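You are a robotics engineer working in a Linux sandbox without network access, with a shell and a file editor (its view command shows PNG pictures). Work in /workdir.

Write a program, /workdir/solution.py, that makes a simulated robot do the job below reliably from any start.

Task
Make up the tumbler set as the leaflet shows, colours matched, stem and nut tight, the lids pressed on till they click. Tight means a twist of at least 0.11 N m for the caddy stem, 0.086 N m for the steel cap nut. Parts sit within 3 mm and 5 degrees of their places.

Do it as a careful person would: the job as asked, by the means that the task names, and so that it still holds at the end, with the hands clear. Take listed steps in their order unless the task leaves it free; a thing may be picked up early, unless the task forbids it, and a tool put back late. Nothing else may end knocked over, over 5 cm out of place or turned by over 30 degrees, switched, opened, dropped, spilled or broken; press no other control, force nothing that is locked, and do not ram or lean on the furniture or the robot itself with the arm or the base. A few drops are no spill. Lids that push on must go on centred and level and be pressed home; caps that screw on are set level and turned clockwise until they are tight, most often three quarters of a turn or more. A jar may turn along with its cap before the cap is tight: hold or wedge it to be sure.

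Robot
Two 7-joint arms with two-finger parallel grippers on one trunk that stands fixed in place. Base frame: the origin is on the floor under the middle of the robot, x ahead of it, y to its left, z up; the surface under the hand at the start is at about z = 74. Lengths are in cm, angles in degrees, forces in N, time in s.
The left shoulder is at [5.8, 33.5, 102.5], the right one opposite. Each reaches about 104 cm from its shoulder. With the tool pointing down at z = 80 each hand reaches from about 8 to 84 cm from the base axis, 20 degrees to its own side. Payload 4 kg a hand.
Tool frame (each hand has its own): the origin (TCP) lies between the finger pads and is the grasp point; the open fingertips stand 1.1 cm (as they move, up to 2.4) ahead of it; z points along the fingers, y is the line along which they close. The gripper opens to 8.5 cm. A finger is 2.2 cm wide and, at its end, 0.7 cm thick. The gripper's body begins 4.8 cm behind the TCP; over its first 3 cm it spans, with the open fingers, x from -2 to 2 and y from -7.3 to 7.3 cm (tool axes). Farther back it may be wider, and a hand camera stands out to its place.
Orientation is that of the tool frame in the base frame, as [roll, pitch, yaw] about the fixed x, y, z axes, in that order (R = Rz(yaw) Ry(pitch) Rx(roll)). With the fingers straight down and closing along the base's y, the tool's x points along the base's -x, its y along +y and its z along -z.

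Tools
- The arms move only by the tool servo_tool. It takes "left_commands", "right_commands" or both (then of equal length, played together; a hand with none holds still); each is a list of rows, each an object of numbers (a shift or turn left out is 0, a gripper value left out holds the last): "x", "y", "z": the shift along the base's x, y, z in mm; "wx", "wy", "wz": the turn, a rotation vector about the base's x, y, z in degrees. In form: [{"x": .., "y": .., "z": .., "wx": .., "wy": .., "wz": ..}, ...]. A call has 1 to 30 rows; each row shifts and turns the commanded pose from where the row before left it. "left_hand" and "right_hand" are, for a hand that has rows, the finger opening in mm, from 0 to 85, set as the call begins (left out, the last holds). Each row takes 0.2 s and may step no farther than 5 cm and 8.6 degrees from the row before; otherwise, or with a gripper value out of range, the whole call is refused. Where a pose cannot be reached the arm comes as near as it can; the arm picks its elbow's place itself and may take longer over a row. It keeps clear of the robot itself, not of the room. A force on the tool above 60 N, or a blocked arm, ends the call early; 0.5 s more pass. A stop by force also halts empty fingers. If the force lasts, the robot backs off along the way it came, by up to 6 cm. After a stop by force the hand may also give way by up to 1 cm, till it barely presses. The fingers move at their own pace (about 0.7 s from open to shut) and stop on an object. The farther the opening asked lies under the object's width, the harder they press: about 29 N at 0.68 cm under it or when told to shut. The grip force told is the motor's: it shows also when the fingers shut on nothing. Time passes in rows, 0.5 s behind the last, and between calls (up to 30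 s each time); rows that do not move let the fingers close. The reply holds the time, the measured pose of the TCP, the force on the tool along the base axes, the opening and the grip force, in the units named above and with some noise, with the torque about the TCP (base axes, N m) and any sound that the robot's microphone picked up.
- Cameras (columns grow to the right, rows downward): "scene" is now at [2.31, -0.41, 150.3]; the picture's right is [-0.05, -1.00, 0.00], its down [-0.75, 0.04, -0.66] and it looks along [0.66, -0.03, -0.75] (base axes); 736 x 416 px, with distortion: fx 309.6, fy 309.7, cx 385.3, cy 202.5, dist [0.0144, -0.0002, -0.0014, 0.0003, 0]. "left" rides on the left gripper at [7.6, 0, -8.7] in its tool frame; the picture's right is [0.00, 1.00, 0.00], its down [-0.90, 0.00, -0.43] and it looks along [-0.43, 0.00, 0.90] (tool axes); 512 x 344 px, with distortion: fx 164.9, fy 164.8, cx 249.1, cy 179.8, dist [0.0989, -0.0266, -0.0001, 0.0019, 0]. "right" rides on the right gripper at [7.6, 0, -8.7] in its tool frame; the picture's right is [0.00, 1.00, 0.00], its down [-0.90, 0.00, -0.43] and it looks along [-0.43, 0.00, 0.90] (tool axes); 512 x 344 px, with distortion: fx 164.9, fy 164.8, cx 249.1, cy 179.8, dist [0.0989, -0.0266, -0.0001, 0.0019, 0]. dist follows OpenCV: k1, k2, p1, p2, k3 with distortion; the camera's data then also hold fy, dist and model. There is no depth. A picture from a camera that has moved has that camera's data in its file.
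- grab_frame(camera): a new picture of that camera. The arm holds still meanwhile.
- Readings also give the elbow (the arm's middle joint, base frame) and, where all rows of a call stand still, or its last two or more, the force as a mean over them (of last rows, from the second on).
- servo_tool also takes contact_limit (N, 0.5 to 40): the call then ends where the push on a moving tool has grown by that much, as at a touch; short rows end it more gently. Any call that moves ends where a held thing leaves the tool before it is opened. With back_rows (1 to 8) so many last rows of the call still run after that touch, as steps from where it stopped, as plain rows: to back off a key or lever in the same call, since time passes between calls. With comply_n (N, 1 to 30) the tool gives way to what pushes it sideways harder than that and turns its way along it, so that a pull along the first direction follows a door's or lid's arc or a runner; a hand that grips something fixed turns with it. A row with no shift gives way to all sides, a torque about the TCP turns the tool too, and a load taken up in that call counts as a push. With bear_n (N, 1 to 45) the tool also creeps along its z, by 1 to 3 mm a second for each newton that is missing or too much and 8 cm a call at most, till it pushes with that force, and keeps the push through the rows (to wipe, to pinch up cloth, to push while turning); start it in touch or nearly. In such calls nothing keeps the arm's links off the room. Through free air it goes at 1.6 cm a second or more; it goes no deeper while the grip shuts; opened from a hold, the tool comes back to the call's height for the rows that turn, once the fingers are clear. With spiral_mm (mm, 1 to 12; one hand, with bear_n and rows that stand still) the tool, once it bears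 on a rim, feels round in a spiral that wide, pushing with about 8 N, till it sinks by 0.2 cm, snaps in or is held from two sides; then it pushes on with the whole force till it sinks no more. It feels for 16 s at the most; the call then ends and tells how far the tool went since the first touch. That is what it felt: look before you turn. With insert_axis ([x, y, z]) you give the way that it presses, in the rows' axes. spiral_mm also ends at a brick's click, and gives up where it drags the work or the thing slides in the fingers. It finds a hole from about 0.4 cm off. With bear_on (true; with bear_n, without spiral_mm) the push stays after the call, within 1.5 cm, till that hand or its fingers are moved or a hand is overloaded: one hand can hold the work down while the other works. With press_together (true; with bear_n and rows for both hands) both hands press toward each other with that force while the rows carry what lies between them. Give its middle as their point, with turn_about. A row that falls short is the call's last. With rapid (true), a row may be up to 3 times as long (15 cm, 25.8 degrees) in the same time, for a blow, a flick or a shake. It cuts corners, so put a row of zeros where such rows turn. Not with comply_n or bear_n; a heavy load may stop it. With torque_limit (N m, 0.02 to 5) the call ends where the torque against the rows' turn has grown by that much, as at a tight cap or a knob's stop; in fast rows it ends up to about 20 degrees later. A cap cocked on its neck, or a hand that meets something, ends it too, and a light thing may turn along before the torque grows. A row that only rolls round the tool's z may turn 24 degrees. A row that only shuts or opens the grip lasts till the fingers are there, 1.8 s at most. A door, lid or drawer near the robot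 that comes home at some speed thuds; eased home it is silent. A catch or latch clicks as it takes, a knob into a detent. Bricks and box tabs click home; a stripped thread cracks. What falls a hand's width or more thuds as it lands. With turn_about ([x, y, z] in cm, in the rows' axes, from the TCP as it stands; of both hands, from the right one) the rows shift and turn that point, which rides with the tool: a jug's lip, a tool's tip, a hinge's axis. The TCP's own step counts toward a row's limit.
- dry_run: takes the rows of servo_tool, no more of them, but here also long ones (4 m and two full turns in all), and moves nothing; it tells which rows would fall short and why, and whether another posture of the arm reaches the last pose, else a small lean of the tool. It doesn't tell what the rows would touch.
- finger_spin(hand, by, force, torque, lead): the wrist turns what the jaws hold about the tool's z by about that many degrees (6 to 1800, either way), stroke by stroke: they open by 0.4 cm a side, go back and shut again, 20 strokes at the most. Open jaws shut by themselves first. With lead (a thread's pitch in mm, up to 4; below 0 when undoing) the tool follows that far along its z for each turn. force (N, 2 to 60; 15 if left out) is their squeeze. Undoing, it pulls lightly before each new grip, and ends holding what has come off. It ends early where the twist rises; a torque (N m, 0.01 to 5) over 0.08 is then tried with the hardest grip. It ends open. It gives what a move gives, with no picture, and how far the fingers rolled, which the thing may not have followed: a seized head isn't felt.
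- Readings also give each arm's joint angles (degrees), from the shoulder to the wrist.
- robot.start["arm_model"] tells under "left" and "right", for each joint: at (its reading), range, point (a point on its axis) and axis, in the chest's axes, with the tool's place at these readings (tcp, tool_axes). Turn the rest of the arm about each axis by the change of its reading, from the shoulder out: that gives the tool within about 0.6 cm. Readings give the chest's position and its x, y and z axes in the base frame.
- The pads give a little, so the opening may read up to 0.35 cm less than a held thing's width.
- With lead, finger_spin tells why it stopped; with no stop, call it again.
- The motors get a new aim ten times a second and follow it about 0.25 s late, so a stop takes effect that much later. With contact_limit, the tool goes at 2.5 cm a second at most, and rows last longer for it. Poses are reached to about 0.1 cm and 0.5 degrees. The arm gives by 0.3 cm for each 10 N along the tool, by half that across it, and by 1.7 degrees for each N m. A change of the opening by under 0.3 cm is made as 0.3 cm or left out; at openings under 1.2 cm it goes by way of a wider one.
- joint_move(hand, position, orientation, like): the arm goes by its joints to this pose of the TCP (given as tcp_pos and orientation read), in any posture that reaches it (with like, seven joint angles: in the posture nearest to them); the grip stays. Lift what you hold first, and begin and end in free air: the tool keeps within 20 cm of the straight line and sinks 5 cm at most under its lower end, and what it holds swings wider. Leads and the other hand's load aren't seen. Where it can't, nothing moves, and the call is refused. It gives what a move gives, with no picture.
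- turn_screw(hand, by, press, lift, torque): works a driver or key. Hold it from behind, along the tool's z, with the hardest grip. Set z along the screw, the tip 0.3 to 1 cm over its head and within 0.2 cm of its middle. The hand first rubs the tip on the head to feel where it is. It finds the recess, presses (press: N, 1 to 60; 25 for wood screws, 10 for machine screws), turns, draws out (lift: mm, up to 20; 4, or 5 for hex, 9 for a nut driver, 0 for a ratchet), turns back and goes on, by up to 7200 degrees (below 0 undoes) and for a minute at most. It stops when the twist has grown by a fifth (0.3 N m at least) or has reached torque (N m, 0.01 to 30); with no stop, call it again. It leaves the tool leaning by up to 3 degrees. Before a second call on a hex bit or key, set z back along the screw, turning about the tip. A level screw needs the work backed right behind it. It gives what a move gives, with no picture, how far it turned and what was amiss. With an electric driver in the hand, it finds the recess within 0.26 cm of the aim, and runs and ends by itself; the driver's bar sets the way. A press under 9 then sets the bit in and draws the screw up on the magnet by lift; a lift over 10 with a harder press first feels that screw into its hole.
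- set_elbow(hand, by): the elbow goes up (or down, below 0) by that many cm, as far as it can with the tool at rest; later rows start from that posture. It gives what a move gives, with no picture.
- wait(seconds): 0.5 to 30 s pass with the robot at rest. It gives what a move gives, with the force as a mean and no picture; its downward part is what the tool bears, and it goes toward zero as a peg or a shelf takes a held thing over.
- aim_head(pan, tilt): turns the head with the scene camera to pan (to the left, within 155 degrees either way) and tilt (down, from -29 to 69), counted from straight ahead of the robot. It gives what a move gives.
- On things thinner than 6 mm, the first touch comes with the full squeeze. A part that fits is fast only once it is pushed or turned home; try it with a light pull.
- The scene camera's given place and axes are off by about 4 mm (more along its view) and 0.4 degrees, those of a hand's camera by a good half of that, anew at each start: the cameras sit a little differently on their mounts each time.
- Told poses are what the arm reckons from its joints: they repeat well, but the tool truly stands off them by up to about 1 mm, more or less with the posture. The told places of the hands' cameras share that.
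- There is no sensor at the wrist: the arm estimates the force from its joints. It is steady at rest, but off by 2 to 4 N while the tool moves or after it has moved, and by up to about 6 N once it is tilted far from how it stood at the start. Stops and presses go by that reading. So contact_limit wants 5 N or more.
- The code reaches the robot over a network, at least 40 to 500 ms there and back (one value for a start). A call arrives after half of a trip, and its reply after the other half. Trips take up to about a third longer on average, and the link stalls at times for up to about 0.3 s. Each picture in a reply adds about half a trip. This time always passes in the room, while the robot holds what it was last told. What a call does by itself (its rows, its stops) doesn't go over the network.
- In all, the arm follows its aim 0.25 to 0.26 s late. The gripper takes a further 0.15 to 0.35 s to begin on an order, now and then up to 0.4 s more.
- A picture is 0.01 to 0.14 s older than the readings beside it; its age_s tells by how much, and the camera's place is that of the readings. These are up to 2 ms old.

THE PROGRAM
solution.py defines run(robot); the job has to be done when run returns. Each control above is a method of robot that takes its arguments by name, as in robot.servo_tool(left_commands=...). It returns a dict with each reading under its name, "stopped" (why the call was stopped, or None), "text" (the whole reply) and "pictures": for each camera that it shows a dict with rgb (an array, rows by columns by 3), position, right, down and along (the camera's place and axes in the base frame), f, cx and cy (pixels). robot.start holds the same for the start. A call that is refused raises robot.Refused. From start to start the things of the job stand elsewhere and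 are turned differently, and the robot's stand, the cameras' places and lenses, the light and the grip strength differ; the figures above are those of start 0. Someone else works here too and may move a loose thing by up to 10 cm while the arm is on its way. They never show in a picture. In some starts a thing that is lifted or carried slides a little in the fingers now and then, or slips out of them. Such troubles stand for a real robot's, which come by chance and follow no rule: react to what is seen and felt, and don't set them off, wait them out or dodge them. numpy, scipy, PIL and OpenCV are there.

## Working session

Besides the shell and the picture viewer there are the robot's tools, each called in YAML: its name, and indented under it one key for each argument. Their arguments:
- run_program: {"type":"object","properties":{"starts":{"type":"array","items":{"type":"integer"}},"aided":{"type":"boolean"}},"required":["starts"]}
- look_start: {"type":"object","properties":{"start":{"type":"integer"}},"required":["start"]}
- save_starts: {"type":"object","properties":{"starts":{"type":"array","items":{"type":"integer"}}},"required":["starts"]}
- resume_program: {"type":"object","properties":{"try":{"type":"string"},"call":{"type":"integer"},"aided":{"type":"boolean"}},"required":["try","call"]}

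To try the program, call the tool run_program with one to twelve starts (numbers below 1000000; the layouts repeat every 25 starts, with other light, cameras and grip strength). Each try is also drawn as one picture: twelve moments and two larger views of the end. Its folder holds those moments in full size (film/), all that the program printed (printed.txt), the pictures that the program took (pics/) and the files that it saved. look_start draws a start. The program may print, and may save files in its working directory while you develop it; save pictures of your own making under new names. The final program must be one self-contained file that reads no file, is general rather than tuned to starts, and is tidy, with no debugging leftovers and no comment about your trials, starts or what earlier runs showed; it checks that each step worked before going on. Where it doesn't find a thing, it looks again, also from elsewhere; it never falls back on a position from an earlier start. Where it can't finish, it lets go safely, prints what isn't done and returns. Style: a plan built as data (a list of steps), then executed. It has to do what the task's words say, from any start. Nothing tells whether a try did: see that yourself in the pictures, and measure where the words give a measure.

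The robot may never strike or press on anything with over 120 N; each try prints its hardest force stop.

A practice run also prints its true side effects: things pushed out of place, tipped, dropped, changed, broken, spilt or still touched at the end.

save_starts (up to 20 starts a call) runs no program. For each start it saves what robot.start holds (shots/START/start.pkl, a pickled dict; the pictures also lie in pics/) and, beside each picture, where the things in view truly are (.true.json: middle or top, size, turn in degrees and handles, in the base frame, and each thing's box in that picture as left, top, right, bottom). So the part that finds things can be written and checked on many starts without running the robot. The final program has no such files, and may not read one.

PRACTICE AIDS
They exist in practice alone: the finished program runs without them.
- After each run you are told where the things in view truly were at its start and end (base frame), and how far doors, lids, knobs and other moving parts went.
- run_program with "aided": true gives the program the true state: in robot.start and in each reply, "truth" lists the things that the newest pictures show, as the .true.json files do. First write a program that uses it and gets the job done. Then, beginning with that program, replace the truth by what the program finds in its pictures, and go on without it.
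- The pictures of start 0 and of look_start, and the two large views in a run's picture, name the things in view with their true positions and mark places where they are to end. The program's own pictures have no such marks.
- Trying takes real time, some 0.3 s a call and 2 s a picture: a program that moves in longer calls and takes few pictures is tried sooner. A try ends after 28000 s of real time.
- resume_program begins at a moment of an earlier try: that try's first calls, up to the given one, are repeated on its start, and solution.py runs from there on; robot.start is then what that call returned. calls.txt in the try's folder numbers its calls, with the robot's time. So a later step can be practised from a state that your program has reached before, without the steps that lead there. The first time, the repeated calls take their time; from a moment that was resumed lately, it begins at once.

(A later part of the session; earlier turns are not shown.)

```bash
cd /workdir && cat src/70_plan.py src/50_bench.py
```

```text
# ----------------------------------------------------------------------------------------------
# The plan
# ----------------------------------------------------------------------------------------------

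@dataclass(frozen=True)
class Step:
    aim: str
    action: object
    arguments: tuple = ()


WELL_NAMES = ("far left", "far right", "near right", "near left")
TRIES = 6


def make_plan():
    plan = [Step("find the kit and draw the caddy near", Job.get_bearings),
            Step("set the stem on its stud", Job.fit, ("stem",)),
            Step("screw the stem tight", Job.screw_down, ("stem",)),
            Step("slide the grip on", Job.fit, ("grip",)),
            Step("set the cap nut on", Job.fit, ("nut",)),
            Step("screw the cap nut tight", Job.screw_down, ("nut",))]
    for kind in ("boot", "tumbler", "lid", "straw"):
        for well, name in enumerate(WELL_NAMES):
            plan.append(Step(f"put the {name} {kind} in", Job.fit, (kind, well)))
            if kind == "lid":
                plan.append(Step(f"press the {name} lid till it clicks", Job.press_lid, (well,)))
    return plan + [Step("take the hands away", Job.withdraw)]


def carry_out(job, step):
    """Try a step until it works; returns whether it did."""
    for attempt in range(TRIES):
        try:
            if attempt:
                job.recover()
            step.action(job, *step.arguments)
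            return True
        except Trouble as trouble:
            print(f"{step.aim}: {trouble}")
    return False


def run(robot):
    job, plan = Job(robot), make_plan()
    for index, step in enumerate(plan):
        if not carry_out(job, step):
            job.bench.caddy.missed = False
            carry_out(job, plan[-1])
            print("Not done:", "; ".join(left.aim for left in plan[index:]))
            return
    print("The tumbler set is made up.")


# ----------------------------------------------------------------------------------------------
# What is known of the table
# ----------------------------------------------------------------------------------------------

class Bench:
    """The caddy, the trays and the parts, where they were last seen; a part that is not found has no pose."""

    def __init__(self):
        self.caddy, self.trays = Caddy(None), {}
        self.parts = [Part(kind, colour) for kind in ("tumbler", "boot", "lid") for colour in COLOURS]
        self.parts += [Part("stem", "wood"), Part("grip", "brown")] + [Part("holder", "wood") for _ in COLOURS]
        self.parts += [Part("straw", "steel") for _ in COLOURS] + [Part("nut", "steel"), Part("pin", "steel")]

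    def of_kind(self, kind):
        return [part for part in self.parts if part.kind == kind]

    def part(self, kind, colour=None):
        return next(part for part in self.of_kind(kind) if colour in (None, part.colour))

    def things(self, *but):
        return [thing for thing in [self.caddy] + self.parts if thing.pose is not None and thing not in but]

    def loose(self, *but):
        """The parts that stand or lie about."""
        return self.things(self.caddy, *self.caddy.parts, *but)

    def lost(self):
        return [part for part in self.parts if part.pose is None and part.last_seen is not None]

    def coloured(self):
        """Everything that accounts for some colour in a picture."""
        rims = [Band("wood", tray.place(square_outline(TRAY_HALF, 0.8)), TRAY_RIM - TABLE) for tray in self.trays.values()]
        return self.things() + self.caddy.bands + rims

    def room(self, *but):
        return Room(self.things(*but), list(self.trays.values()), self.caddy)

    def fill_stands(self):
        """As the kit comes, a straw stands in each holder and the stem on a pin."""
        for straw, holder in zip(self.of_kind("straw"), self.of_kind("holder")):
            straw.pose = holder.pose
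        self.part("pin").pose = self.part("stem").pose

    def search(self, view):
        """Look anywhere in a view for the coloured parts that have not been seen yet."""
        unseen = [part for part in self.parts if part.pose is None and part.last_seen is None and part.colour in TINTS]
        spot_all(view, unseen, list(self.trays.values()), self.things())

    def glinting(self, view):
        """The pose in which the nut seems to stand, or None."""
        pose, score = spot(view, self.part("nut"), list(self.trays.values()), self.things())
        return pose if score > 0.8 else None

    def patches(self, view, part):
        """The places that have much of the part's colour to spare, those near where it was last seen first."""
        places = grid(*WORK_AREA, [TRAY_RIM])
        chart = from_above(view, colour_chart(view, part, self.coloured()), TRAY_RIM + 0.5)
        amount = cv2.GaussianBlur(chart, (0, 0), 1.0 + part.shape.radius).ravel()
        amount *= (places[:, 0] < LEAFLET_FRONT) & (abs(places[:, 1] - self.caddy.pose.pos[1]) < TABLE_HALF - 5)
        if part.last_seen is not None:
            amount *= 1 - flat(places - part.last_seen) / 80
        while amount.max() > 0.25:
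            place = places[amount.argmax()]
            amount[flat(places - place) < 3 + part.shape.height / 2] = 0
            yield place

    def likely_places(self, view, part):
        """Where a lost part may be, to judge by a view.

        Steel shows badly, so it is also sought under the place where it was last seen; the nut may only glint. The stem
        does not show on the caddy.
        """
        places = list(islice(self.patches(view, part), 2))
        if part.colour == "steel" and part.last_seen is not None:
            places.insert(0 if part.kind == "straw" else 1, np.r_[part.last_seen[:2], TRAY_RIM])
        if part.kind == "nut" and (pose := self.glinting(view)):
            places.insert(1, np.r_[pose.pos[:2], TRAY_RIM])
        return places + [self.caddy.pose.pos] * (part.kind == "stem")

    def nut_places(self, near):
        """Where the nut may rest near a place: on the table or a flat part, or high up on the grip or its thread."""
        if near[2] > CADDY_TOP + 5:
            places = grid(steps(2.1, 0.15), steps(2.1, 0.15), [0]) + near
            places[flat(places - near) < 1.1] = near + UP * FITTINGS["nut"].proud
            return places
        places = grid(steps(3.6, 0.15), steps(3.6, 0.15), [0]) + near
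        places[:, 2] = self.room().floor(places, 0.0)
        for other in self.loose():
            if other.kind in ("lid", "grip"):
                places[flat(places - other.middle) < other.shape.radius, 2] = other.middle[2] + other.shape.height / 2
        return places

    def measure_fallen(self, views, part, place, guess):
        """The best fit of a part that lies in any way near a place."""
        room = self.room()
        if part.kind == "straw":
            return measure_straw(views, part, place, guess, room)
        if part.kind == "nut":
            return measure_nut(views, part, self.nut_places(place), room.things)
        poses = poses_by_colour(views, part, self.coloured(), place) + [guess]
        if part.kind == "stem" and flat(place - self.caddy.pose.pos) < CADDY_HALF:
            poses += poses_by_edges([view.without(self.caddy.bands[-1:]) for view in views], part, self.caddy.pose.pos)
        return at_rest(views, part, measure_anyhow(views, part, poses, room.things), room)

    def spot_near(self, view, part, within):
        """Where a standing part shows best near its place, how well, and the other things that count in the view."""
        others = [thing for thing in self.things(part) if flat(thing.pose.pos - part.pose.pos) > 1.0]
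        return *spot(view, part, list(self.trays.values()), others, part.pose.pos, within), others

    def sighted(self, view, part, within=1.2, needed=0.55):
        """How well the outline of a standing part fits near its place, where it is then put; 0 if it does not show."""
        pose, score, others = self.spot_near(view, part, within)
        if not score > needed:
            return 0.0
        fit = measure([view], part, pose, others=others, search=0.6)
        part.pose = fit.pose if fit.good else pose
        return max(fit.support, 0.01)

    def note_moves(self, view, *but):
        """Follow any coloured part that a view shows to have left its place; one near by that has gone is lost."""
        for part in self.loose(*but):
            if part.colour in TINTS and part.kind != "holder" and not part.studied:
                score = self.spot_near(view, part, 1.2)[1]
                if score < 0.2 and not self.sighted(view, part, 11.0, 0.8):
                    LOG("gone?", part.name, round(score, 2), round(flat(part.pose.pos - view.eye)), low=True)
                    if part.colour in COLOURS and flat(part.pose.pos - view.eye) < 20:
                        part.lose()

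    def caddy_sighted(self, view):
        """Whether the caddy, with what is fitted to it, shows at or near its place; if so it is measured anew."""
        caddy, others = self.caddy, self.loose()
        for shift, step, swing in ((0.3, 0.1, 2), (1.8, 0.2, 24)):
            near = steps(shift, step)
            changes = grid(near, near, [0], [0], [0], steps(swing, 2))
            fit = measure([view], caddy, best_match([view], caddy, caddy.pose, changes, others=others)[0], LYING_FLAT, others)
            LOG("caddy", len(caddy.parts), fit.pose.pos - caddy.pose.pos, round(fit.pose.yaw, 1), round(fit.support, 2), fit.points, low=fit.support < 0.7)
            caddy.missed = not (fit.support > (0.6 if len(caddy.parts) > 3 else 0.75) and fit.points > 40)
            if not caddy.missed:
                caddy.move_to(fit.pose)
                break
        return not caddy.missed

    def knocked_out(self, view, part):
        """Whether a fitted part's colour is gone from its seat while the caddy is in its place; if so it is lost."""
        share = colour_share(view, part, self.things(part))
        LOG("base", part.name, round(share, 2), low=not share > 0.6)
        if not share < 0.3:
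            return False
        pose = part.pose
        self.caddy.parts.remove(part)
        part.lose()
        if self.caddy_sighted(view):
            return True
        part.pose = pose
        self.caddy.parts.append(part)
        return False
```

```bash
cd /workdir && cat src/20_vision.py | sed -n 1,420p
```

```text
# ----------------------------------------------------------------------------------------------
# Pictures
# ----------------------------------------------------------------------------------------------

class View:
    """One picture with its camera. `mount` corrects the told camera pose; `hand` is (tool pose, opening)."""

    def __init__(self, picture, mount=None, hand=None, balance=None):
        self.image = picture["rgb"].astype(np.float32)
        left, _, right = np.linalg.svd(np.array([picture["right"], picture["down"], picture["along"]], float).T)
        self.told = Pose(np.array(picture["position"], float), left @ right)
        self.pose = self.told @ mount if mount else self.told
        self.focal = np.array([picture["f"], picture.get("fy", picture["f"])])
        self.centre = np.array([picture["cx"], picture["cy"]])
        self.lens = np.array(picture.get("dist", np.zeros(5)), float)
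        self.hand = hand
        self.smooth = cv2.GaussianBlur(self.image, (0, 0), 0.7)
        greys = self.read(self.smooth, grid(np.arange(46.0, 84), np.arange(-55.0, 50), [TABLE]))
        greys = greys[(greys.min(axis=1) > 45) & (np.ptp(greys, axis=1) < 0.3 * greys.max(axis=1))]
        if len(greys) < 20:
            greys = np.full((1, 3), 120.0)
        self.balance = np.median(greys / greys.mean(axis=1, keepdims=True), axis=0) if balance is None else balance
        self.hsv = cv2.cvtColor((self.smooth / self.balance / np.median(greys)).astype(np.float32), cv2.COLOR_RGB2HSV)
        soft = cv2.GaussianBlur(self.image, (0, 0), 1.0)
        self.slopes = [cv2.Sobel(soft, cv2.CV_32F, 1 - k, k, scale=0.125) for k in (0, 1)]

    @property
    def eye(self):
        return self.pose.pos

    def project(self, points):
        """The pixels of points; those far outside the lens's field land outside the picture."""
        local = self.pose.local(points)
        plane = local[..., :2] / np.maximum(local[..., 2:], 1e-3)
        x, y = plane[..., 0], plane[..., 1]
        square = np.minimum(x * x + y * y, 3.6)
        k1, k2, p1, p2, k3 = self.lens
        radial = 1 + square * (k1 + square * (k2 + square * k3))
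        tangential = np.stack([2 * p1 * x * y + p2 * (square + 2 * x * x),
                               2 * p2 * x * y + p1 * (square + 2 * y * y)], axis=-1)
        bent = plane * radial[..., None] + np.where(square[..., None] < 3.6, tangential, 0)
        return np.clip(bent * self.focal + self.centre, -1e4, 1e4)

    @staticmethod
    def sample(image, pixels, method=cv2.INTER_LINEAR):
        """The image's values at an array of pixels."""
        listed = np.asarray(pixels, np.float32).reshape(-1, 2)
        padded = np.concatenate([listed, np.zeros((1024 - len(listed) % 1024, 2), np.float32)])
        values = cv2.remap(image, padded.reshape(-1, 1024, 2), None, method)
        return values.reshape(-1, *image.shape[2:])[:len(listed)].reshape(pixels.shape[:-1] + image.shape[2:])

    def read(self, image, points):
        return self.sample(image, self.project(points))

    def tint(self, colour):
        """For each pixel, from 0 to 1, how well it has that colour."""
        share = np.ones(self.hsv.shape[:2], np.float32)
        for channel, ((low, high), ramp) in enumerate(zip(TINTS[colour], (5.0, 0.1, 0.15))):
            value = self.hsv[..., channel]
            share *= np.clip(np.minimum(value - low, high - value) / ramp + 0.5, 0, 1)
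        return share

    def contrasts(self):
        """For each dull pixel, by what share it is lighter, and by how much it is paler, than its surroundings."""
        vivid, bright = (np.clip(100 * self.hsv[..., channel], 0, 255).astype(np.uint8) for channel in (1, 2))
        usual_vivid, usual_bright = (cv2.medianBlur(layer, 31).astype(np.float32) for layer in (vivid, bright))
        return (vivid < 45) * (bright - usual_bright) / (usual_bright + 10), (vivid < 45) * (usual_vivid - vivid) / 100

    def highlights(self):
        """For each pixel, from 0 to 1, how white it shines."""
        return np.clip(self.contrasts()[0] / 0.2 - 0.6, 0, 1) * (self.hsv[..., 1] < 0.3)

    def steel(self):
        """Likewise for steel, which mirrors what is round it: it stands out in any way, mostly near a highlight."""
        lighter, paler = self.contrasts()
        near_highlight = cv2.dilate(self.highlights(), np.ones((9, 9)))
        return np.clip(np.maximum(abs(lighter), paler) / 0.12 - 1, 0, 1) * (0.6 + 0.4 * near_highlight)

    def shows(self, points, others=(), margin=0.15):
        """Which of the points lie in the picture, hidden neither by the gripper nor by the other things."""
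        listed = points.reshape(-1, 3)
        pixels = self.project(listed)
        shown = np.all((pixels > 3) & (pixels < np.array(self.image.shape[1::-1]) - 4), axis=1)
        if self.hand:
            tool, width = self.hand
            eye = tool.local(self.eye)
            rays = tool.local(listed) - eye
            rays = np.where(abs(rays) < 1e-6, 1e-6, rays)
            for low, high in hand_boxes(width)[:-3]:
                first, second = (low - 0.08 - eye) / rays, (high + 0.08 - eye) / rays
                enter, leave = np.minimum(first, second).max(axis=1), np.maximum(first, second).min(axis=1)
                shown &= ~((enter < leave) & (enter < 1.05) & (leave > 0))
        for other in others:
            shown &= ~other.blocks(other.pose.local(listed), other.pose.local(self.eye), margin)
        return shown.reshape(points.shape[:-1])

    def unexplained(self, others, margin=0.3):
        """For each pixel, 1 where it shows neither the gripper nor one of the other things."""
        hulls = [hull for other in others for hull in other.hulls(margin)]
        if self.hand:
            tool, width = self.hand
            hulls += [tool.place(grid(*np.linspace(low - 0.1, high + 0.1, 4).T))
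                      for low, high in hand_boxes(width)[:-5]]
        mask = np.ones(self.image.shape[:2], np.float32)
        for hull in hulls:
            hull = hull[self.pose.local(hull)[:, 2] > 1.0]
            if len(hull) > 2:
                cv2.fillConvexPoly(mask, cv2.convexHull(np.rint(self.project(hull)).astype(np.int32)), 0.0)
        return mask

    def on_table(self):
        """For each pixel, 1 where it looks at the table in front of the leaflet."""
        along = steps(TABLE_HALF + 10, 2)
        border = np.concatenate([grid([TABLE_FRONT + 0.5], along, [TABLE]), grid([LEAFLET_FRONT], along[::-1], [TABLE])])
        return cv2.fillPoly(np.zeros(self.image.shape[:2], np.float32), [self.project(border).astype(np.int32)], 1.0)

    def without(self, others):
        """The view, blind to the edges within the other things."""
        view = copy(self)
        view.slopes = [slope * self.unexplained(others)[..., None] for slope in self.slopes]
        return view

    def edges(self, thing, pose, others):
        """The visible outline of a thing: points in its own frame, their pixels and the normals there."""
        points, tangents = thing.outline(pose.local(self.eye))
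        shown = self.shows(pose.place(points), others)
        points, tangents = points[shown], tangents[shown]
        pixels = self.project(pose.place(points))
        along = unit(self.project(pose.place(points + 0.01 * tangents)) - pixels)
        return points, pixels, along[:, ::-1] * [1, -1]

    def edge_strength(self, pixels, normals):
        """From 0 to 1, how strong an edge runs through each pixel, across its normal."""
        across = sum(self.sample(slope, pixels) * normals[..., k:k + 1] for k, slope in enumerate(self.slopes))
        strength = np.linalg.norm(across, axis=-1)
        return strength / (strength + 14.0)

    def trace(self, pixels, normals, reach):
        """The strongest edge within reach of each pixel along its normal: where it is, and a weight for it."""
        offsets = steps(reach + 1.5, 0.25)
        profiles = self.sample(self.image, pixels[:, None] + offsets[:, None] * normals[:, None], cv2.INTER_CUBIC)
        slope = 4 * np.linalg.norm(gaussian_filter1d(profiles, 2.4, axis=1, order=1, mode="nearest"), axis=2)
        before, middle, after = slope[:, :-2], slope[:, 1:-1], slope[:, 2:]
        offsets = offsets[1:-1]
        peaks = (middle > before) & (middle >= after) & (abs(offsets) <= reach)
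        merit = peaks * middle * np.exp(-0.5 * (offsets / reach) ** 2)
        best = (np.arange(len(pixels)), merit.argmax(axis=1))
        bend = np.minimum(before[best] - 2 * middle[best] + after[best], -1e-6)
        found = offsets[best[1]] + np.clip(0.125 * (before[best] - after[best]) / bend, -0.25, 0.25)
        return pixels + found[:, None] * normals, np.clip((middle[best] - 5) / 20, 0, 1) * peaks[best]


# ----------------------------------------------------------------------------------------------
# Measuring things by their edges
# ----------------------------------------------------------------------------------------------

@dataclass
class Freedom:
    """How a pose may change: about a pivot in the thing, by shifts and turns along `axes`, with these spreads."""
    spread: tuple
    axes: np.ndarray = field(default_factory=lambda: np.eye(3))
    pivot: np.ndarray = field(default_factory=lambda: np.zeros(3))

    def apply(self, pose, change):
        rot = turn(self.axes @ change[3:]) @ pose.rot
        return Pose(pose.place(self.pivot) + self.axes @ change[:3] - rot @ self.pivot, rot)


STANDING = Freedom((2, 2, 0.001, 0.001, 0.001, 0.001))
LYING_FLAT = Freedom((2, 2, 0.001, 0.001, 0.001, 10))


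@dataclass
class Fit:
    """A measured pose, with the share of the visible outline that lies on edges and how many points that has."""
    pose: Pose
    support: float
    points: int

    @property
    def good(self):
        return self.support > 0.45 and self.points >= 20


def best_match(views, thing, pose, changes, freedom=STANDING, others=()):
    """Of the given changes to a pose, the pose whose outline lies best on edges, and how well."""
    turns = Rotation.from_rotvec(changes[:, 3:] @ freedom.axes.T, degrees=True).as_matrix()
    total, count = np.zeros(len(changes)), 0
    for view in views:
        points, _, normals = view.edges(thing, pose, others)
        arms = (points - freedom.pivot) @ pose.rot.T
        moved = arms @ turns.transpose(0, 2, 1) + (pose.place(freedom.pivot) + changes[:, :3] @ freedom.axes.T)[:, None]
        total += view.edge_strength(view.project(moved), normals).sum(axis=1)
        count += len(points)
    return freedom.apply(pose, changes[total.argmax()]), total.max() / max(count, 1)


def solve(misfit, weights, values, spread, rounds=4):
    """Robust least squares of misfits in pixels, with values that are expected near zero."""
    for _ in range(rounds):
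        now = misfit(values)
        slopes = np.stack([(misfit(values + 1e-3 * step) - now) / 1e-3 for step in np.eye(len(values))], axis=1)
        trust = weights / (1 + (now / 0.5) ** 2)
        values = values - np.linalg.solve(slopes.T @ (slopes * trust[:, None]) + np.diag(spread ** -2.0),
                                          slopes.T @ (now * trust) + values / spread ** 2)
    return values


class Tracing:
    """The edges that were found near a thing's outline in each of some views, at a pose for each."""

    def __init__(self, views, poses, thing, others, reach):
        self.views, self.outlines, weights = views, [], []
        for view, pose in zip(views, poses):
            points, pixels, normals = view.edges(thing, pose, others)
            found, weight = view.trace(pixels, normals, reach)
            self.outlines.append((points, found, normals))
            weights.append(weight)
        self.weights = np.concatenate(weights)

    def misfit(self, pose):
        return np.concatenate([np.sum((view.project(pose.place(points)) - found) * normals, axis=1)
                               for view, (points, found, normals) in zip(self.views, self.outlines)])

    def fit(self, pose):
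        on_edges = (abs(self.misfit(pose)) < 0.8) & (self.weights > 0.1)
        return Fit(pose, float(on_edges.sum() / max(len(on_edges), 1)), len(on_edges))


def measure(views, thing, start, freedom=STANDING, others=(), search=0.0):
    """Fit a thing's outline to the edges in the views, starting within `search` of a pose."""
    if search:
        near = steps(search, max(0.08, search / 12))
        start = best_match(views, thing, start, grid(near, near, [0], [0], [0], [0]), STANDING, others)[0]
    values = np.zeros(6)
    for reach in (2.5, 1.5, 1.25):
        tracing = Tracing(views, [freedom.apply(start, values)] * len(views), thing, others, reach)
        values = solve(lambda trial: tracing.misfit(freedom.apply(start, trial)), tracing.weights, values,
                       np.array(freedom.spread, float))
    return tracing.fit(freedom.apply(start, values))


def measure_mount(views, caddy):
    """Fit the caddy's pose together with the mount of the camera that took the views, which they take on."""
    def pose_for(values):
        for view in views:
            view.pose = view.told @ Pose(values[6:9], turn(values[9:]))
        return LYING_FLAT.apply(caddy.pose, values[:6])

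    def pose_in(view):
        pose = caddy.pose
        for shift, step, lift, swing in ((2.4, 0.2, steps(1.2, 0.3), [0]), (0.4, 0.1, steps(0.4, 0.2), steps(3, 1))):
            near = steps(shift, step)
            pose = best_match([view], caddy, pose, grid(near, near, lift, [0], [0], swing))[0]
        return measure([view], caddy, pose, Freedom((2, 2, 0.5, 0.5, 0.5, 10))).pose

    poses = [pose_in(view) for view in views]
    values, spread = np.zeros(12), np.array((2, 2, 0.05, 0.05, 0.05, 10) + (0.3, 0.3, 0.5) + (0.4,) * 3)
    for _ in range(3):
        tracing = Tracing(views, poses, caddy, (), 1.5)
        values = solve(lambda trial: tracing.misfit(pose_for(trial)), tracing.weights, values, spread, 8)
        poses = [pose_for(values)] * len(views)
    return tracing.fit(poses[0])


# ----------------------------------------------------------------------------------------------
# Finding things by their colour and size
# ----------------------------------------------------------------------------------------------

WORK_AREA = (np.arange(44.0, 88.0, 0.4), np.arange(-70.0, 62.0, 0.4))


def from_above(view, layer, height):
    """A map of the work area at a height, read from a layer of the picture."""
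    return view.read(layer.astype(np.float32), grid(*WORK_AREA, [height])).reshape(len(WORK_AREA[0]), -1)


def find_square(chart, inside, outside, height, yaws):
    """The level pose at which the chart is high at the inside points and low at the outside points, and its score."""
    size = int(np.linalg.norm(outside, axis=1).max() / 0.4) + 2
    best = (None, 0.0)
    for yaw in yaws:
        kernel = np.zeros((2 * size + 1, 2 * size + 1), np.float32)
        for points, sign in ((inside, 1.0), (outside, -1.0)):
            cells = np.rint((points @ turn(UP * yaw).T)[:, :2] / 0.4).astype(int) + size
            np.add.at(kernel, tuple(cells.T), sign / len(points))
        score = cv2.filter2D(chart, -1, kernel, borderType=cv2.BORDER_CONSTANT)
        row, column = np.unravel_index(score.argmax(), score.shape)
        if score.max() > best[1]:
            best = (Pose(np.array([WORK_AREA[0][row], WORK_AREA[1][column], height]), turn(UP * yaw)), score.max())
    return best


def find_caddy(view):
    """The caddy, or None."""
    wood = from_above(view, np.maximum(view.tint("wood"), view.tint("orange")), CADDY_TOP)
    pose, score = find_square(wood, square_outline([8.0, 8.0], 0.2), square_outline([10.0, 9.4], 0.2), CADDY_TOP,
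                              steps(44, 2))
    if score < 0.4:
        return None
    caddy = Caddy(pose)
    near = steps(1.4, 0.2)
    pose = best_match([view], caddy, pose, grid(near, near, [0], [0], [0], steps(4, 2)))[0]
    caddy.pose = measure([view], caddy, pose, LYING_FLAT).pose
    return caddy


def ring_colours(view, caddy):
    """The colour of each well's ring: the four colours dealt out so that they suit the picture best."""
    shades = np.array([np.median(view.read(view.image, caddy.pose.place(well + 2.92 * ring(36))), axis=0)
                       for well in WELLS]) / view.balance
    shades = np.log(shades / shades.mean(axis=1, keepdims=True))
    looks = {"purple": (0.2, -0.8, 0.6), "green": (-0.1, 0.7, -0.6), "orange": (0.7, 0.0, -0.7),
             "teal": (-0.8, 0.3, 0.5)}
    return max(permutations(COLOURS), key=lambda order: np.sum(shades * [looks[colour] for colour in order]))


def find_tray(view, caddy, outward):
    """The pose of the tray to the left (1) or right (-1) of the caddy, known by its thin wooden rim, or None."""
    red, _, blue = (view.smooth / view.balance).transpose(2, 0, 1)
    warmth = from_above(view, (red - blue) / (red + blue + 20), TRAY_RIM)
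    lines = np.clip(cv2.morphologyEx(warmth, cv2.MORPH_TOPHAT, np.ones((5, 5))) / 0.1, 0, 1)
    lines *= from_above(view, view.unexplained([caddy]), TRAY_RIM) * (outward * (WORK_AREA[1] - caddy.pose.pos[1]) > 0)
    outside = np.concatenate([square_outline(TRAY_HALF + gap, 0.2) for gap in (-1.4, 1.4)])
    pose, score = find_square(lines.astype(np.float32), square_outline(TRAY_HALF, 0.2), outside, TRAY_RIM, steps(20, 1))
    return pose if score > 0.25 else None


def floor_at(places, trays):
    """The height of the tray or table under each place."""
    heights = np.full(len(places), TABLE)
    for tray in trays:
        heights[np.all(abs(tray.local(places)[:, :2]) < TRAY_HALF, axis=1)] = TRAY_FLOOR
    return heights


def probes(kind):
    """Points (away from the camera, sideways, up) of a standing part: in its colour, beside it, and in its hole."""
    radius, bottom, top = max(SHAPES[kind].sections)
    tall = top - bottom > 3
    heights = np.linspace(bottom + 0.3, top - (2.6 if kind == "tumbler" else 0.3), 8 if tall else 2)
    arc = ring(16)
    near, far = arc[arc[:, 0] < 0], arc[arc[:, 0] > 0]
    inside = [near[1:-1] * (radius - 0.3) + UP * height for height in heights]
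    beside = [grid([0], [-radius - 0.5, radius + 0.5], heights), near * (radius + 0.5) + UP * bottom]
    hole = np.zeros((0, 3))
    if kind == "tumbler":
        hole = arc * 1.2 + UP * top
    else:
        inside.append(arc * (radius - 0.3) + UP * top)
        beside.append(far * (radius + 0.5) + UP * top)
    if kind in ("lid", "grip"):
        hole = arc[::4] * 0.12 + UP * (top - 0.1)
    if kind == "boot":
        inside.append(arc * 0.4 + UP * top)
    return np.concatenate(inside), np.concatenate(beside), hole


def glint(view, feet, free):
    """For each foot place, how much it looks like bare steel: a grey highlight, darker all round; NaN if hidden."""
    top = feet + UP * SHAPES["nut"].sections[0][2]
    layers = np.dstack([view.hsv[..., 2], view.hsv[..., 1], free])
    middle, around = view.read(layers, top), view.read(layers, top[:, None] + 0.85 * ring(10))
    contrast = (middle[:, 0] - around[..., 0].max(axis=1)) / np.maximum(middle[:, 0], 0.3)
    grey = np.clip((0.42 - np.maximum(middle[:, 1], np.median(around[..., 1], axis=1))) / 0.12, 0, 1)
    shown = (middle[:, 2] > 0.9) & (around[..., 2].mean(axis=1) > 0.75)
    return np.where(shown, np.clip(contrast / 0.25, 0, 1.5) * grey, np.nan)


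def likeness(view, part, feet, free):
    """For each foot place, how much the free pixels look like the part standing there; NaN where it is hidden."""
    if part.kind == "nut":
        return glint(view, feet, free)
    away = unit((feet - view.eye) * [1, 1, 0])
    frames = np.stack([away, np.cross(UP, away), UP + 0 * away], axis=1)
    layers = np.dstack([view.tint(part.colour) * free, view.hsv[..., 2] * free, free])

    def means(points):
        tint, bright, share = view.read(layers, feet[:, None] + points @ frames).mean(axis=1).T
        return tint / np.maximum(share, 0.01), bright / np.maximum(share, 0.01), share

    inside, beside, hole = probes(part.kind)
    filled, bright, share = means(inside)
    score = filled - 0.7 * means(beside)[0]
    if part.kind == "tumbler":
        _, in_mouth, mouth_share = means(hole)
        score = np.minimum(score / 0.85, 1) * (0.4 + 0.6 * np.clip((0.7 - in_mouth) / 0.4, 0, 1))
        share = np.minimum(2 * share, mouth_share)
    elif hole.size:
        score *= 0.8 + 0.2 * np.clip(2.5 * (1 - means(hole)[1] / np.maximum(bright, 0.01)), 0, 1)
    return np.where(share > 0.4, score * np.minimum(0.7 + 0.4 * share, 1), np.nan)


def spot(view, part, trays, others, around=None, within=1.2):
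    """The pose where the standing part shows best, anywhere or around a place, and its score (NaN if hidden)."""
    free = view.unexplained(others)
    if around is None:
        feet = grid(*WORK_AREA, [TABLE])
    else:
        near = steps(within, 0.2 if within < 3 else 0.3)
        feet = grid(near, near, [0]) + around
    feet[:, 2] = floor_at(feet, trays)
    if len(feet) > 1000 and part.colour in TINTS:
        tint = cv2.blur(view.tint(part.colour) * free, (5, 5))
        _, bottom, top = max(part.shape.sections)
        feet = feet[np.mean([view.read(tint, feet + UP * z) for z in np.linspace(bottom, top, 5)], axis=0) > 0.15]
    elif len(feet) <= 1000 and np.mean(np.isnan(likeness(view, part, feet[::7], free))) > 0.3:
        return None, math.nan
    scores = likeness(view, part, feet, free) if len(feet) else np.array([np.nan])
    if np.all(np.isnan(scores)):
        return None, math.nan
    return Pose(feet[np.nanargmax(scores)]), float(np.nanmax(scores))


def spot_all(view, parts, trays, others):
    """Find standing parts anywhere in a view, the clearest first; sets their poses and returns those found."""
    found = []
    for needed in (0.85, 0.72, 0.55):
        for part in parts:
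            if part not in found:
```

```bash
cd /workdir && cat src/20_vision.py | sed -n 420,700p
```

```text
            if part not in found:
                pose, score = spot(view, part, trays, list(others) + found)
                if score > needed:
                    part.pose = pose
                    found.append(part)
    return found


# ----------------------------------------------------------------------------------------------
# Finding things that lie in any way
# ----------------------------------------------------------------------------------------------

def colour_chart(view, part, others):
    """For each pixel, how well it has the part's colour, unless one of the other things accounts for that."""
    tint = view.steel() if part.colour == "steel" else view.tint(part.colour)
    if part.colour not in COLOURS:
        tint = tint * view.on_table()
    others = [other for other in others
              if other.colour == part.colour or not (part.colour in COLOURS or isinstance(other, Caddy))]
    chart = cv2.morphologyEx(tint * view.unexplained(others), cv2.MORPH_CLOSE, np.ones((5, 5)))
    return np.maximum(chart, binary_erosion(binary_fill_holes(chart > 0.5)))


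def frames_along(axes):
    """For each unit vector, a rotation matrix that has it as its z."""
    across = unit(np.cross([0.36, 0.48, 0.8], axes))
    return np.stack([np.cross(across, axes), across, axes], axis=-1)


def coloured_faces(part):
    """The height of the middle of a part's coloured body; points on that, from there, and their areas as normals."""
    radius, bottom, top = max(part.shape.sections, key=lambda section: section[0] * (section[2] - section[1]))
    if part.kind == "tumbler":
        bottom, top = bottom + 0.3, top - 0.6
    half, levels = (top - bottom) / 2, math.ceil(2 * math.sqrt((top - bottom) / radius))
    spokes = ring(20)
    points = [spokes * radius + UP * half * level for level in (2 * np.arange(levels) + 1) / levels - 1]
    areas = [spokes * radius * 2 * half / levels] * levels
    for end, share in () if part.kind == "tumbler" else grid([-1, 1], [0.41, 0.71, 0.91]):
        points.append(spokes * radius * share + UP * end * half)
        areas.append(0 * spokes + UP * end * radius ** 2 / 6)
    return bottom + half, np.concatenate(points), np.concatenate(areas)


def poses_by_colour(views, part, others, around):
    """A few unlike poses near a place in which the part covers most of its colour and least else, each either way up.

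    Random poses are bred from the best so far of each slant.
    """
    random, reach = np.random.default_rng(0), max(part.shape.radius, part.shape.height / 2)
    height, points, areas = coloured_faces(part)
    slants = unit(np.concatenate([[UP], ring(6) + UP * 1.7, ring(10) + UP * 0.6, ring(12)[:6]]))
    votes = []
    for view in views:
        against = (1 - colour_chart(view, part, [])) * (0.3 + 0.7 * view.unexplained(others))
        votes.append(cv2.GaussianBlur(colour_chart(view, part, others) - against, (0, 0), 1.5))

    def depth(axes):
        return min(height, part.shape.height - height) * abs(axes[:, 2]) + min(part.shape.sections)[0] * flat(axes)

    def cover(middles, axes):
        frames, total = frames_along(axes).transpose(0, 2, 1), 0.0
        placed, facing = middles[:, None] + points @ frames, areas @ frames
        for view, vote in zip(views, votes):
            rays = view.eye - placed
            shown = np.maximum(np.sum(facing * rays, axis=2), 0) / np.linalg.norm(rays, axis=2) ** 3
            total += np.sum(shown * view.read(vote, placed), axis=1)
        return total

    axes = unit(random.normal(size=(6000, 3)) * np.array([[1, 1, 1], [1, 1, 0], [0.1, 0.1, 1]])[np.arange(6000) % 3])
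    middles = around + random.normal(0, 1, axes.shape) * [1 + reach / 2, 1 + reach / 2, 0.7] + UP * depth(axes)[:, None]
    for scatter in (1.0, 0.7, 0.5, 0.35, 0.25, 0.18, 0.12, 0.08, 0.0):
        middles[:, 2] = np.clip(middles[:, 2], TABLE - 0.3 + depth(axes), around[2] + 3 + depth(axes))
        order = np.argsort(-cover(middles, axes))
        firsts = np.sort(np.unique(abs(axes[order] @ slants.T).argmax(axis=1), return_index=True)[1])
        best = np.repeat(order[np.r_[firsts[:12], :6]], 80) if scatter else order[firsts[:3]]
        middles = middles[best] + random.normal(0, scatter, (len(best), 3))
        axes = unit(axes[best] + random.normal(0, 0.8 * scatter / reach, (len(best), 3)))
    return [Pose(middle - height * axis, frames_along(axis))
            for middle, along in zip(middles, axes) for axis in (along, -along)]


def poses_by_edges(views, part, place):
    """The few poses in which a slender part that lies level across a place has its outline best on edges, either way round."""
    slides, found = grid([0], steps(CADDY_HALF, 0.2), steps(6, 2), [0], [0], [0]), []
    for azimuth in range(0, 180, 2):
        pose = part.shape.resting(place, azimuth, 90)
        found.append(best_match(views, part, pose, slides, replace(STANDING, axes=pose.rot)))
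    parts = [replace(part, pose=pose) for pose, _ in sorted(found, key=lambda entry: -entry[1])[:4]]
    return [pose for lying in parts for pose in (lying.pose, lying.flipped)]


def measure_near(views, part, pose, shift, swing, others):
    """The fit of a part's outline from a pose that may be off by about a shift and a swing, in any way."""
    random = np.random.default_rng(0)
    for scale in (0.5, 0.2):
        freedom = Freedom((shift, shift, shift, swing, swing, 0.001), pose.rot, UP * part.shape.height / 2)
        pose = best_match(views, part, pose, random.normal(size=(1500, 6)) * freedom.spread * scale, freedom, others)[0]
    return measure(views, part, pose, freedom, others)


def measure_anyhow(views, part, poses, others):
    """The best fit of a part's outline from any of some rough poses."""
    half, fits = part.shape.height / 2, []
    for pose in poses:
        if part.shape.slender:
            slides = grid(steps(0.3, 0.1), steps(0.3, 0.1), steps(half * flat(pose.axis), 0.2), [0], [0], [0])
            pose = best_match(views, part, pose, slides, replace(STANDING, axes=pose.rot), others)[0]
        fits.append(measure_near(views, part, pose, 0.5, 25 / max(half, part.shape.radius), others))
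        LOG("   any", fits[-1].pose.place(UP * half), fits[-1].pose.axis, round(fits[-1].support, 2), fits[-1].points)
    return max(fits, key=lambda fit: fit.points * (fit.support - 0.45))


def at_rest(views, part, fit, room):
    """The fit of a part that rests squarely on a level surface, if that suits the views as well as a free fit; else that."""
    pivot = UP * part.shape.height / 2
    middle, fits = fit.pose.place(pivot), [replace(fit, support=fit.support - 0.08)]
    lying = [(swing, part.shape.lying) for swing in range(0, 360, 180 if part.shape.slender else 30)]
    for swing, tilt in [(0, 0), (0, 180)] + lying:
        pose = part.shape.resting(np.r_[middle[:2], room.floor(middle[None], 0.0)], bearing_of(fit.pose.axis) + swing, tilt)
        if abs(pose.place(pivot) - middle)[2] < 0.7:
            fits.append(measure(views, part, pose, replace(LYING_FLAT, pivot=pivot), room.things, search=0.3))
    best = max(fits, key=lambda each: each.support * min(each.points / max(fit.points, 1) + 0.1, 1))
    return fit if best is fits[0] else best


def hole_shows(views, pose, shifts, others):
    """For each shift of a nut's pose, the evidence that its hole is there: a black spot in the middle of its foot."""
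    points, evidence = pose.place(np.vstack([0 * UP, 0.62 * ring(8)])) + shifts[:, None], np.zeros(len(shifts))
    for view in views:
        squarely = unit(pose.pos - view.eye) @ pose.axis
        if squarely > 0.2:
            bright = view.read(view.hsv[..., 2], points)
            contrast = 1 - bright[:, 0] / np.maximum(np.sort(bright[:, 1:], axis=1)[:, 1], 0.02)
            evidence += view.shows(points[:, 0], others) * min(squarely, 0.6) * (np.clip(contrast, 0, 0.6) - 0.25)
    return evidence


def shines(views, middles, others):
    """For each place of the nut's middle, the share of the views in which something shines white on it."""
    points = middles[:, None] + np.concatenate([0.68 * ring(8) - 0.4 * UP, 0.68 * ring(8), 0.38 * ring(8) + 0.6 * UP])
    return np.mean([view.read(view.highlights(), points).max(axis=1) * view.shows(middles + UP, others) for view in views],
                   axis=0)


def measure_nut(views, nut, places, others):
    """The best fit of the nut on any of the places, where it rests on its foot, its side or its dome.

    Its support counts the glint too, and is less in a pose that has proved wrong before.
    """
    def merit(fit):
        return fit.support * min(fit.points / 60, 1) + 0.6 * hole_shows(views, fit.pose, np.zeros((1, 3)), others)[0]

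    rests = [(0, 0), (0, 180), *grid(range(0, 360, 20), [90]), *grid(range(0, 360, 45), [155])]
    pivot, rough, fits = UP * nut.shape.height / 2, [], []
    shine = shines(views, places + pivot, others)
    places = places[shine > shine.max() - 0.5]
    for azimuth, tilt in rests:
        pose = nut.shape.resting(places[0], azimuth, tilt)
        scores = 0.6 * hole_shows(views, pose, places - places[0], others)
        for view in views:
            points, _, normals = view.edges(nut, pose, ())
            pixels = view.project(pose.place(points) + (places - places[0])[:, None])
            scores += view.edge_strength(pixels, normals).sum(axis=1) / max(len(points), 1) / len(views)
        rough.append((scores.max() + 0.1 * (tilt == 0), pose.shifted(places[scores.argmax()] - places[0])))
    for _, pose in sorted(rough, key=lambda entry: -entry[0])[:12]:
        rocking = Freedom((2, 2, 0.1, 8, 8, 0.001)) if pose.tilt > 120 else LYING_FLAT
        fit = measure(views, nut, pose, replace(rocking, pivot=pivot), others)
        doubts = sum(flat(wrong.pos - pose.pos) < 1 and angle_between(wrong.axis, pose.axis) < 25 for wrong in nut.misread)
        shine = shines(views, fit.pose.place([pivot]), others)[0]
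        fits.append(replace(fit, support=fit.support + 0.3 * shine - 0.2 - 0.1 * doubts))
        LOG("   nut", fits[-1].pose.place(UP * 0.8), fits[-1].pose.axis, round(fits[-1].support, 2), fits[-1].points, round(merit(fits[-1]), 2))
    return max(fits, key=merit)


def straw_chart(view, things):
    """For each pixel: how white it is, how grey, its brightness, and whether one of the things should colour it."""
    _, vivid, bright = view.hsv.transpose(2, 0, 1)
    table = view.read(view.hsv, grid(np.arange(46.0, 82), np.arange(-55.0, 50), [TABLE]))
    table = np.percentile(np.append(table[(table[:, 1] < 0.2) & (table[:, 2] > 0.4), 2], 1.0), 80)
    free = view.unexplained([thing for thing in things if thing.colour == "steel"])
    coloured = 1 - cv2.dilate(view.unexplained([thing for thing in things if thing.colour != "steel"], 0.0), np.ones((5, 5)))
    white = np.clip((bright / table - 1.05 + 0.45 * coloured) / 0.2, 0, 1) * np.clip((0.2 - vivid) / 0.06, 0, 1)
    return np.dstack([white * free * np.maximum(view.on_table(), coloured), np.clip((0.36 - vivid) / 0.12, 0, 1) * free,
                      np.log(bright + 0.1), coloured]).astype(np.float32)


def straw_evidence(view, chart, tips, axes):
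    """For each place of a straw's tip and way of its axis, how well a view shows a white tip, and a thin grey tube."""
    def read(along, aside):
        offsets = axes[:, None, None] * np.reshape(along, (-1, 1, 1)) + across[:, None, None] * np.reshape(aside, (-1, 1))
        return np.moveaxis(view.read(chart, tips[:, None, None] + offsets), -1, 0)

    across = unit(np.cross(axes, view.eye - tips))
    tip_mask = np.array([[-0.7, 1, 1, -0.7]] * 3 + [[0, -0.9, -0.9, 0]]) / 6
    tip = np.sum(read([-1.0, 0, 1.0, 2.2], [-0.9, -0.35, 0.35, 0.9])[0] * tip_mask, axis=(1, 2))
    _, grey, bright, coloured = read(-np.arange(1.9, STRAW_TIP, 0.9), [-0.75, -0.2, 0, 0.2, 0.75])
    flanks = bright[..., ::4] * grey[..., ::4] + bright[..., ::-4] * (1 - grey[..., ::4])
    ridge = np.sqrt(np.prod(bright[..., 1:4, None] - flanks[..., None, :], axis=-1).max(axis=2, initial=0.0))
    line = np.maximum(ridge / (ridge + 0.12) * grey[..., ::4].mean(axis=2), 0.7 * coloured[..., 2])
    return np.maximum(tip, 0), np.mean(line * grey[..., 1:4].mean(axis=2), axis=1)


def white_spots(views, charts, place, others):
    """The points near a place, away from the steel among the other things, that show most as a white spot."""
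    points = grid(steps(17, 0.35), steps(17, 0.35), np.arange(TABLE + 0.55, TABLE + 16, 0.35)) + place * [1, 1, 0]
    points, votes = points[points[:, 0] < LEAFLET_FRONT - 0.5], 0.0
    for other in others:
        if other.colour == "steel":
            points = points[np.linalg.norm(points - other.pose.place(UP * (other.shape.height - 1)), axis=1) > 2.2]
    for view, chart in zip(views, charts):
        blobs = cv2.morphologyEx(chart[..., 0], cv2.MORPH_OPEN, np.ones((3, 3)))
        votes += view.read(cv2.GaussianBlur(blobs, (0, 0), 2.0) - 0.7 * cv2.GaussianBlur(blobs, (0, 0), 9.0), points)
    points = points[np.argsort(-votes)[:4000]]
    while len(points):
        yield points[0]
        points = points[np.linalg.norm(points - points[0], axis=1) > 1.3]


def measure_straw(views, straw, place, guess, room):
    """The best fit of a straw that rests near a place; its support counts the tip's and the tube's shades too.

    From each white spot, random poses that have their tip there are bred from the best so far.
    """
    def evidence(tips, axes):
        return np.mean([straw_evidence(view, chart, tips, axes) for view, chart in zip(views, charts)], axis=0)

    random, charts, rough = np.random.default_rng(0), [straw_chart(view, room.things) for view in views], []
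    for tip in islice(white_spots(views, charts, place, room.things), 10):
        axes = unit(random.normal(size=(9000, 3)) * np.array([[1, 1, 1], [1, 1, 0.2]])[np.arange(9000) % 2])
        tips = tip + random.normal(0, 0.25, axes.shape)
        for scatter in (0.4, 0.3, 0.2, 0.12, 0.06, 0.0):
            resting, scores = room.bears(straw, tips - STRAW_TIP * axes, axes), np.zeros(len(axes))
            scores[resting] = evidence(tips[resting], axes[resting]).prod(axis=0)
            best = np.repeat(np.argsort(-scores)[:8], 50)
            tips = tips[best] + random.normal(0, scatter, (len(best), 3))
            axes = unit(axes[best] + random.normal(0, scatter / 10, (len(best), 3)))
        rough.append((-scores.max(), len(rough), Pose(tips[0] - STRAW_TIP * axes[0], frames_along(axes[0]))))
    fits = []
    for pose in [pose for *_, pose in sorted(rough)[:5]] + [guess]:
        fit = at_rest(views, straw, measure_near(views, straw, pose, 0.4, 2.5, room.things), room)
        tip, tube = evidence(fit.pose.place([UP * STRAW_TIP]), fit.pose.axis[None])[:, 0]
        resting = room.bears(straw, fit.pose.pos[None], fit.pose.axis[None])[0]
        fits.append(replace(fit, support=fit.support + 0.75 * tip + 0.3 * tube - (0.35 if resting else 0.65)))
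        LOG("   straw", fit.pose.place(UP * 7.1), fit.pose.axis, round(fit.support, 2), fit.points, round(tip, 2), round(tube, 2), resting)
    return max(fits, key=lambda fit: fit.support * min(fit.points / 40, 1))


def end_facing(view, part):
    """The end of a part that a view looks at (1 for its top, -1 for its foot), its middle, and how squarely it does."""
    end = 1 if (view.eye - part.middle) @ part.pose.axis > 0 else -1
    middle = part.middle + end * part.pose.axis * part.shape.height / 2
    return end, middle, end * unit(view.eye - middle) @ part.pose.axis


def top_is_open(views, part, others):
    """The evidence that a cup's mouth is where its pose has it: a mouth is darker than its rim, a bottom is not."""
    evidence, radius = 0.0, part.shape.radius
    inside = np.concatenate([ring(16) * share * radius for share in (0.2, 0.4, 0.55, 0.7)])
    for view in views:
        end, middle, squarely = end_facing(view, part)
        hollow, rim = (middle + points @ part.pose.rot.T for points in (inside, ring(32) * (radius - 0.2)))
        hollow, rim = (view.read(view.hsv[..., 2], points)[view.shows(points, others)] for points in (hollow, rim))
        if squarely > 0.25 and len(hollow) > 32 and len(rim) > 12:
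            evidence += end * squarely ** 2 * np.clip(0.62 - np.percentile(hollow, 12) / np.median(rim), -0.3, 0.3)
    return evidence


def colour_share(view, part, others):
    """How much of the part's body, as far as that would show, has its colour; NaN if next to nothing would show."""
    height, points, areas = coloured_faces(part)
    points = part.pose.place(points + UP * height)
    weights = np.maximum(np.sum(areas @ part.pose.rot.T * unit(view.eye - points), axis=1), 0) * view.shows(points, others)
    if weights.sum() < 0.8:
        return math.nan
    return np.average(view.read(colour_chart(view, part, []), points), weights=weights)
```

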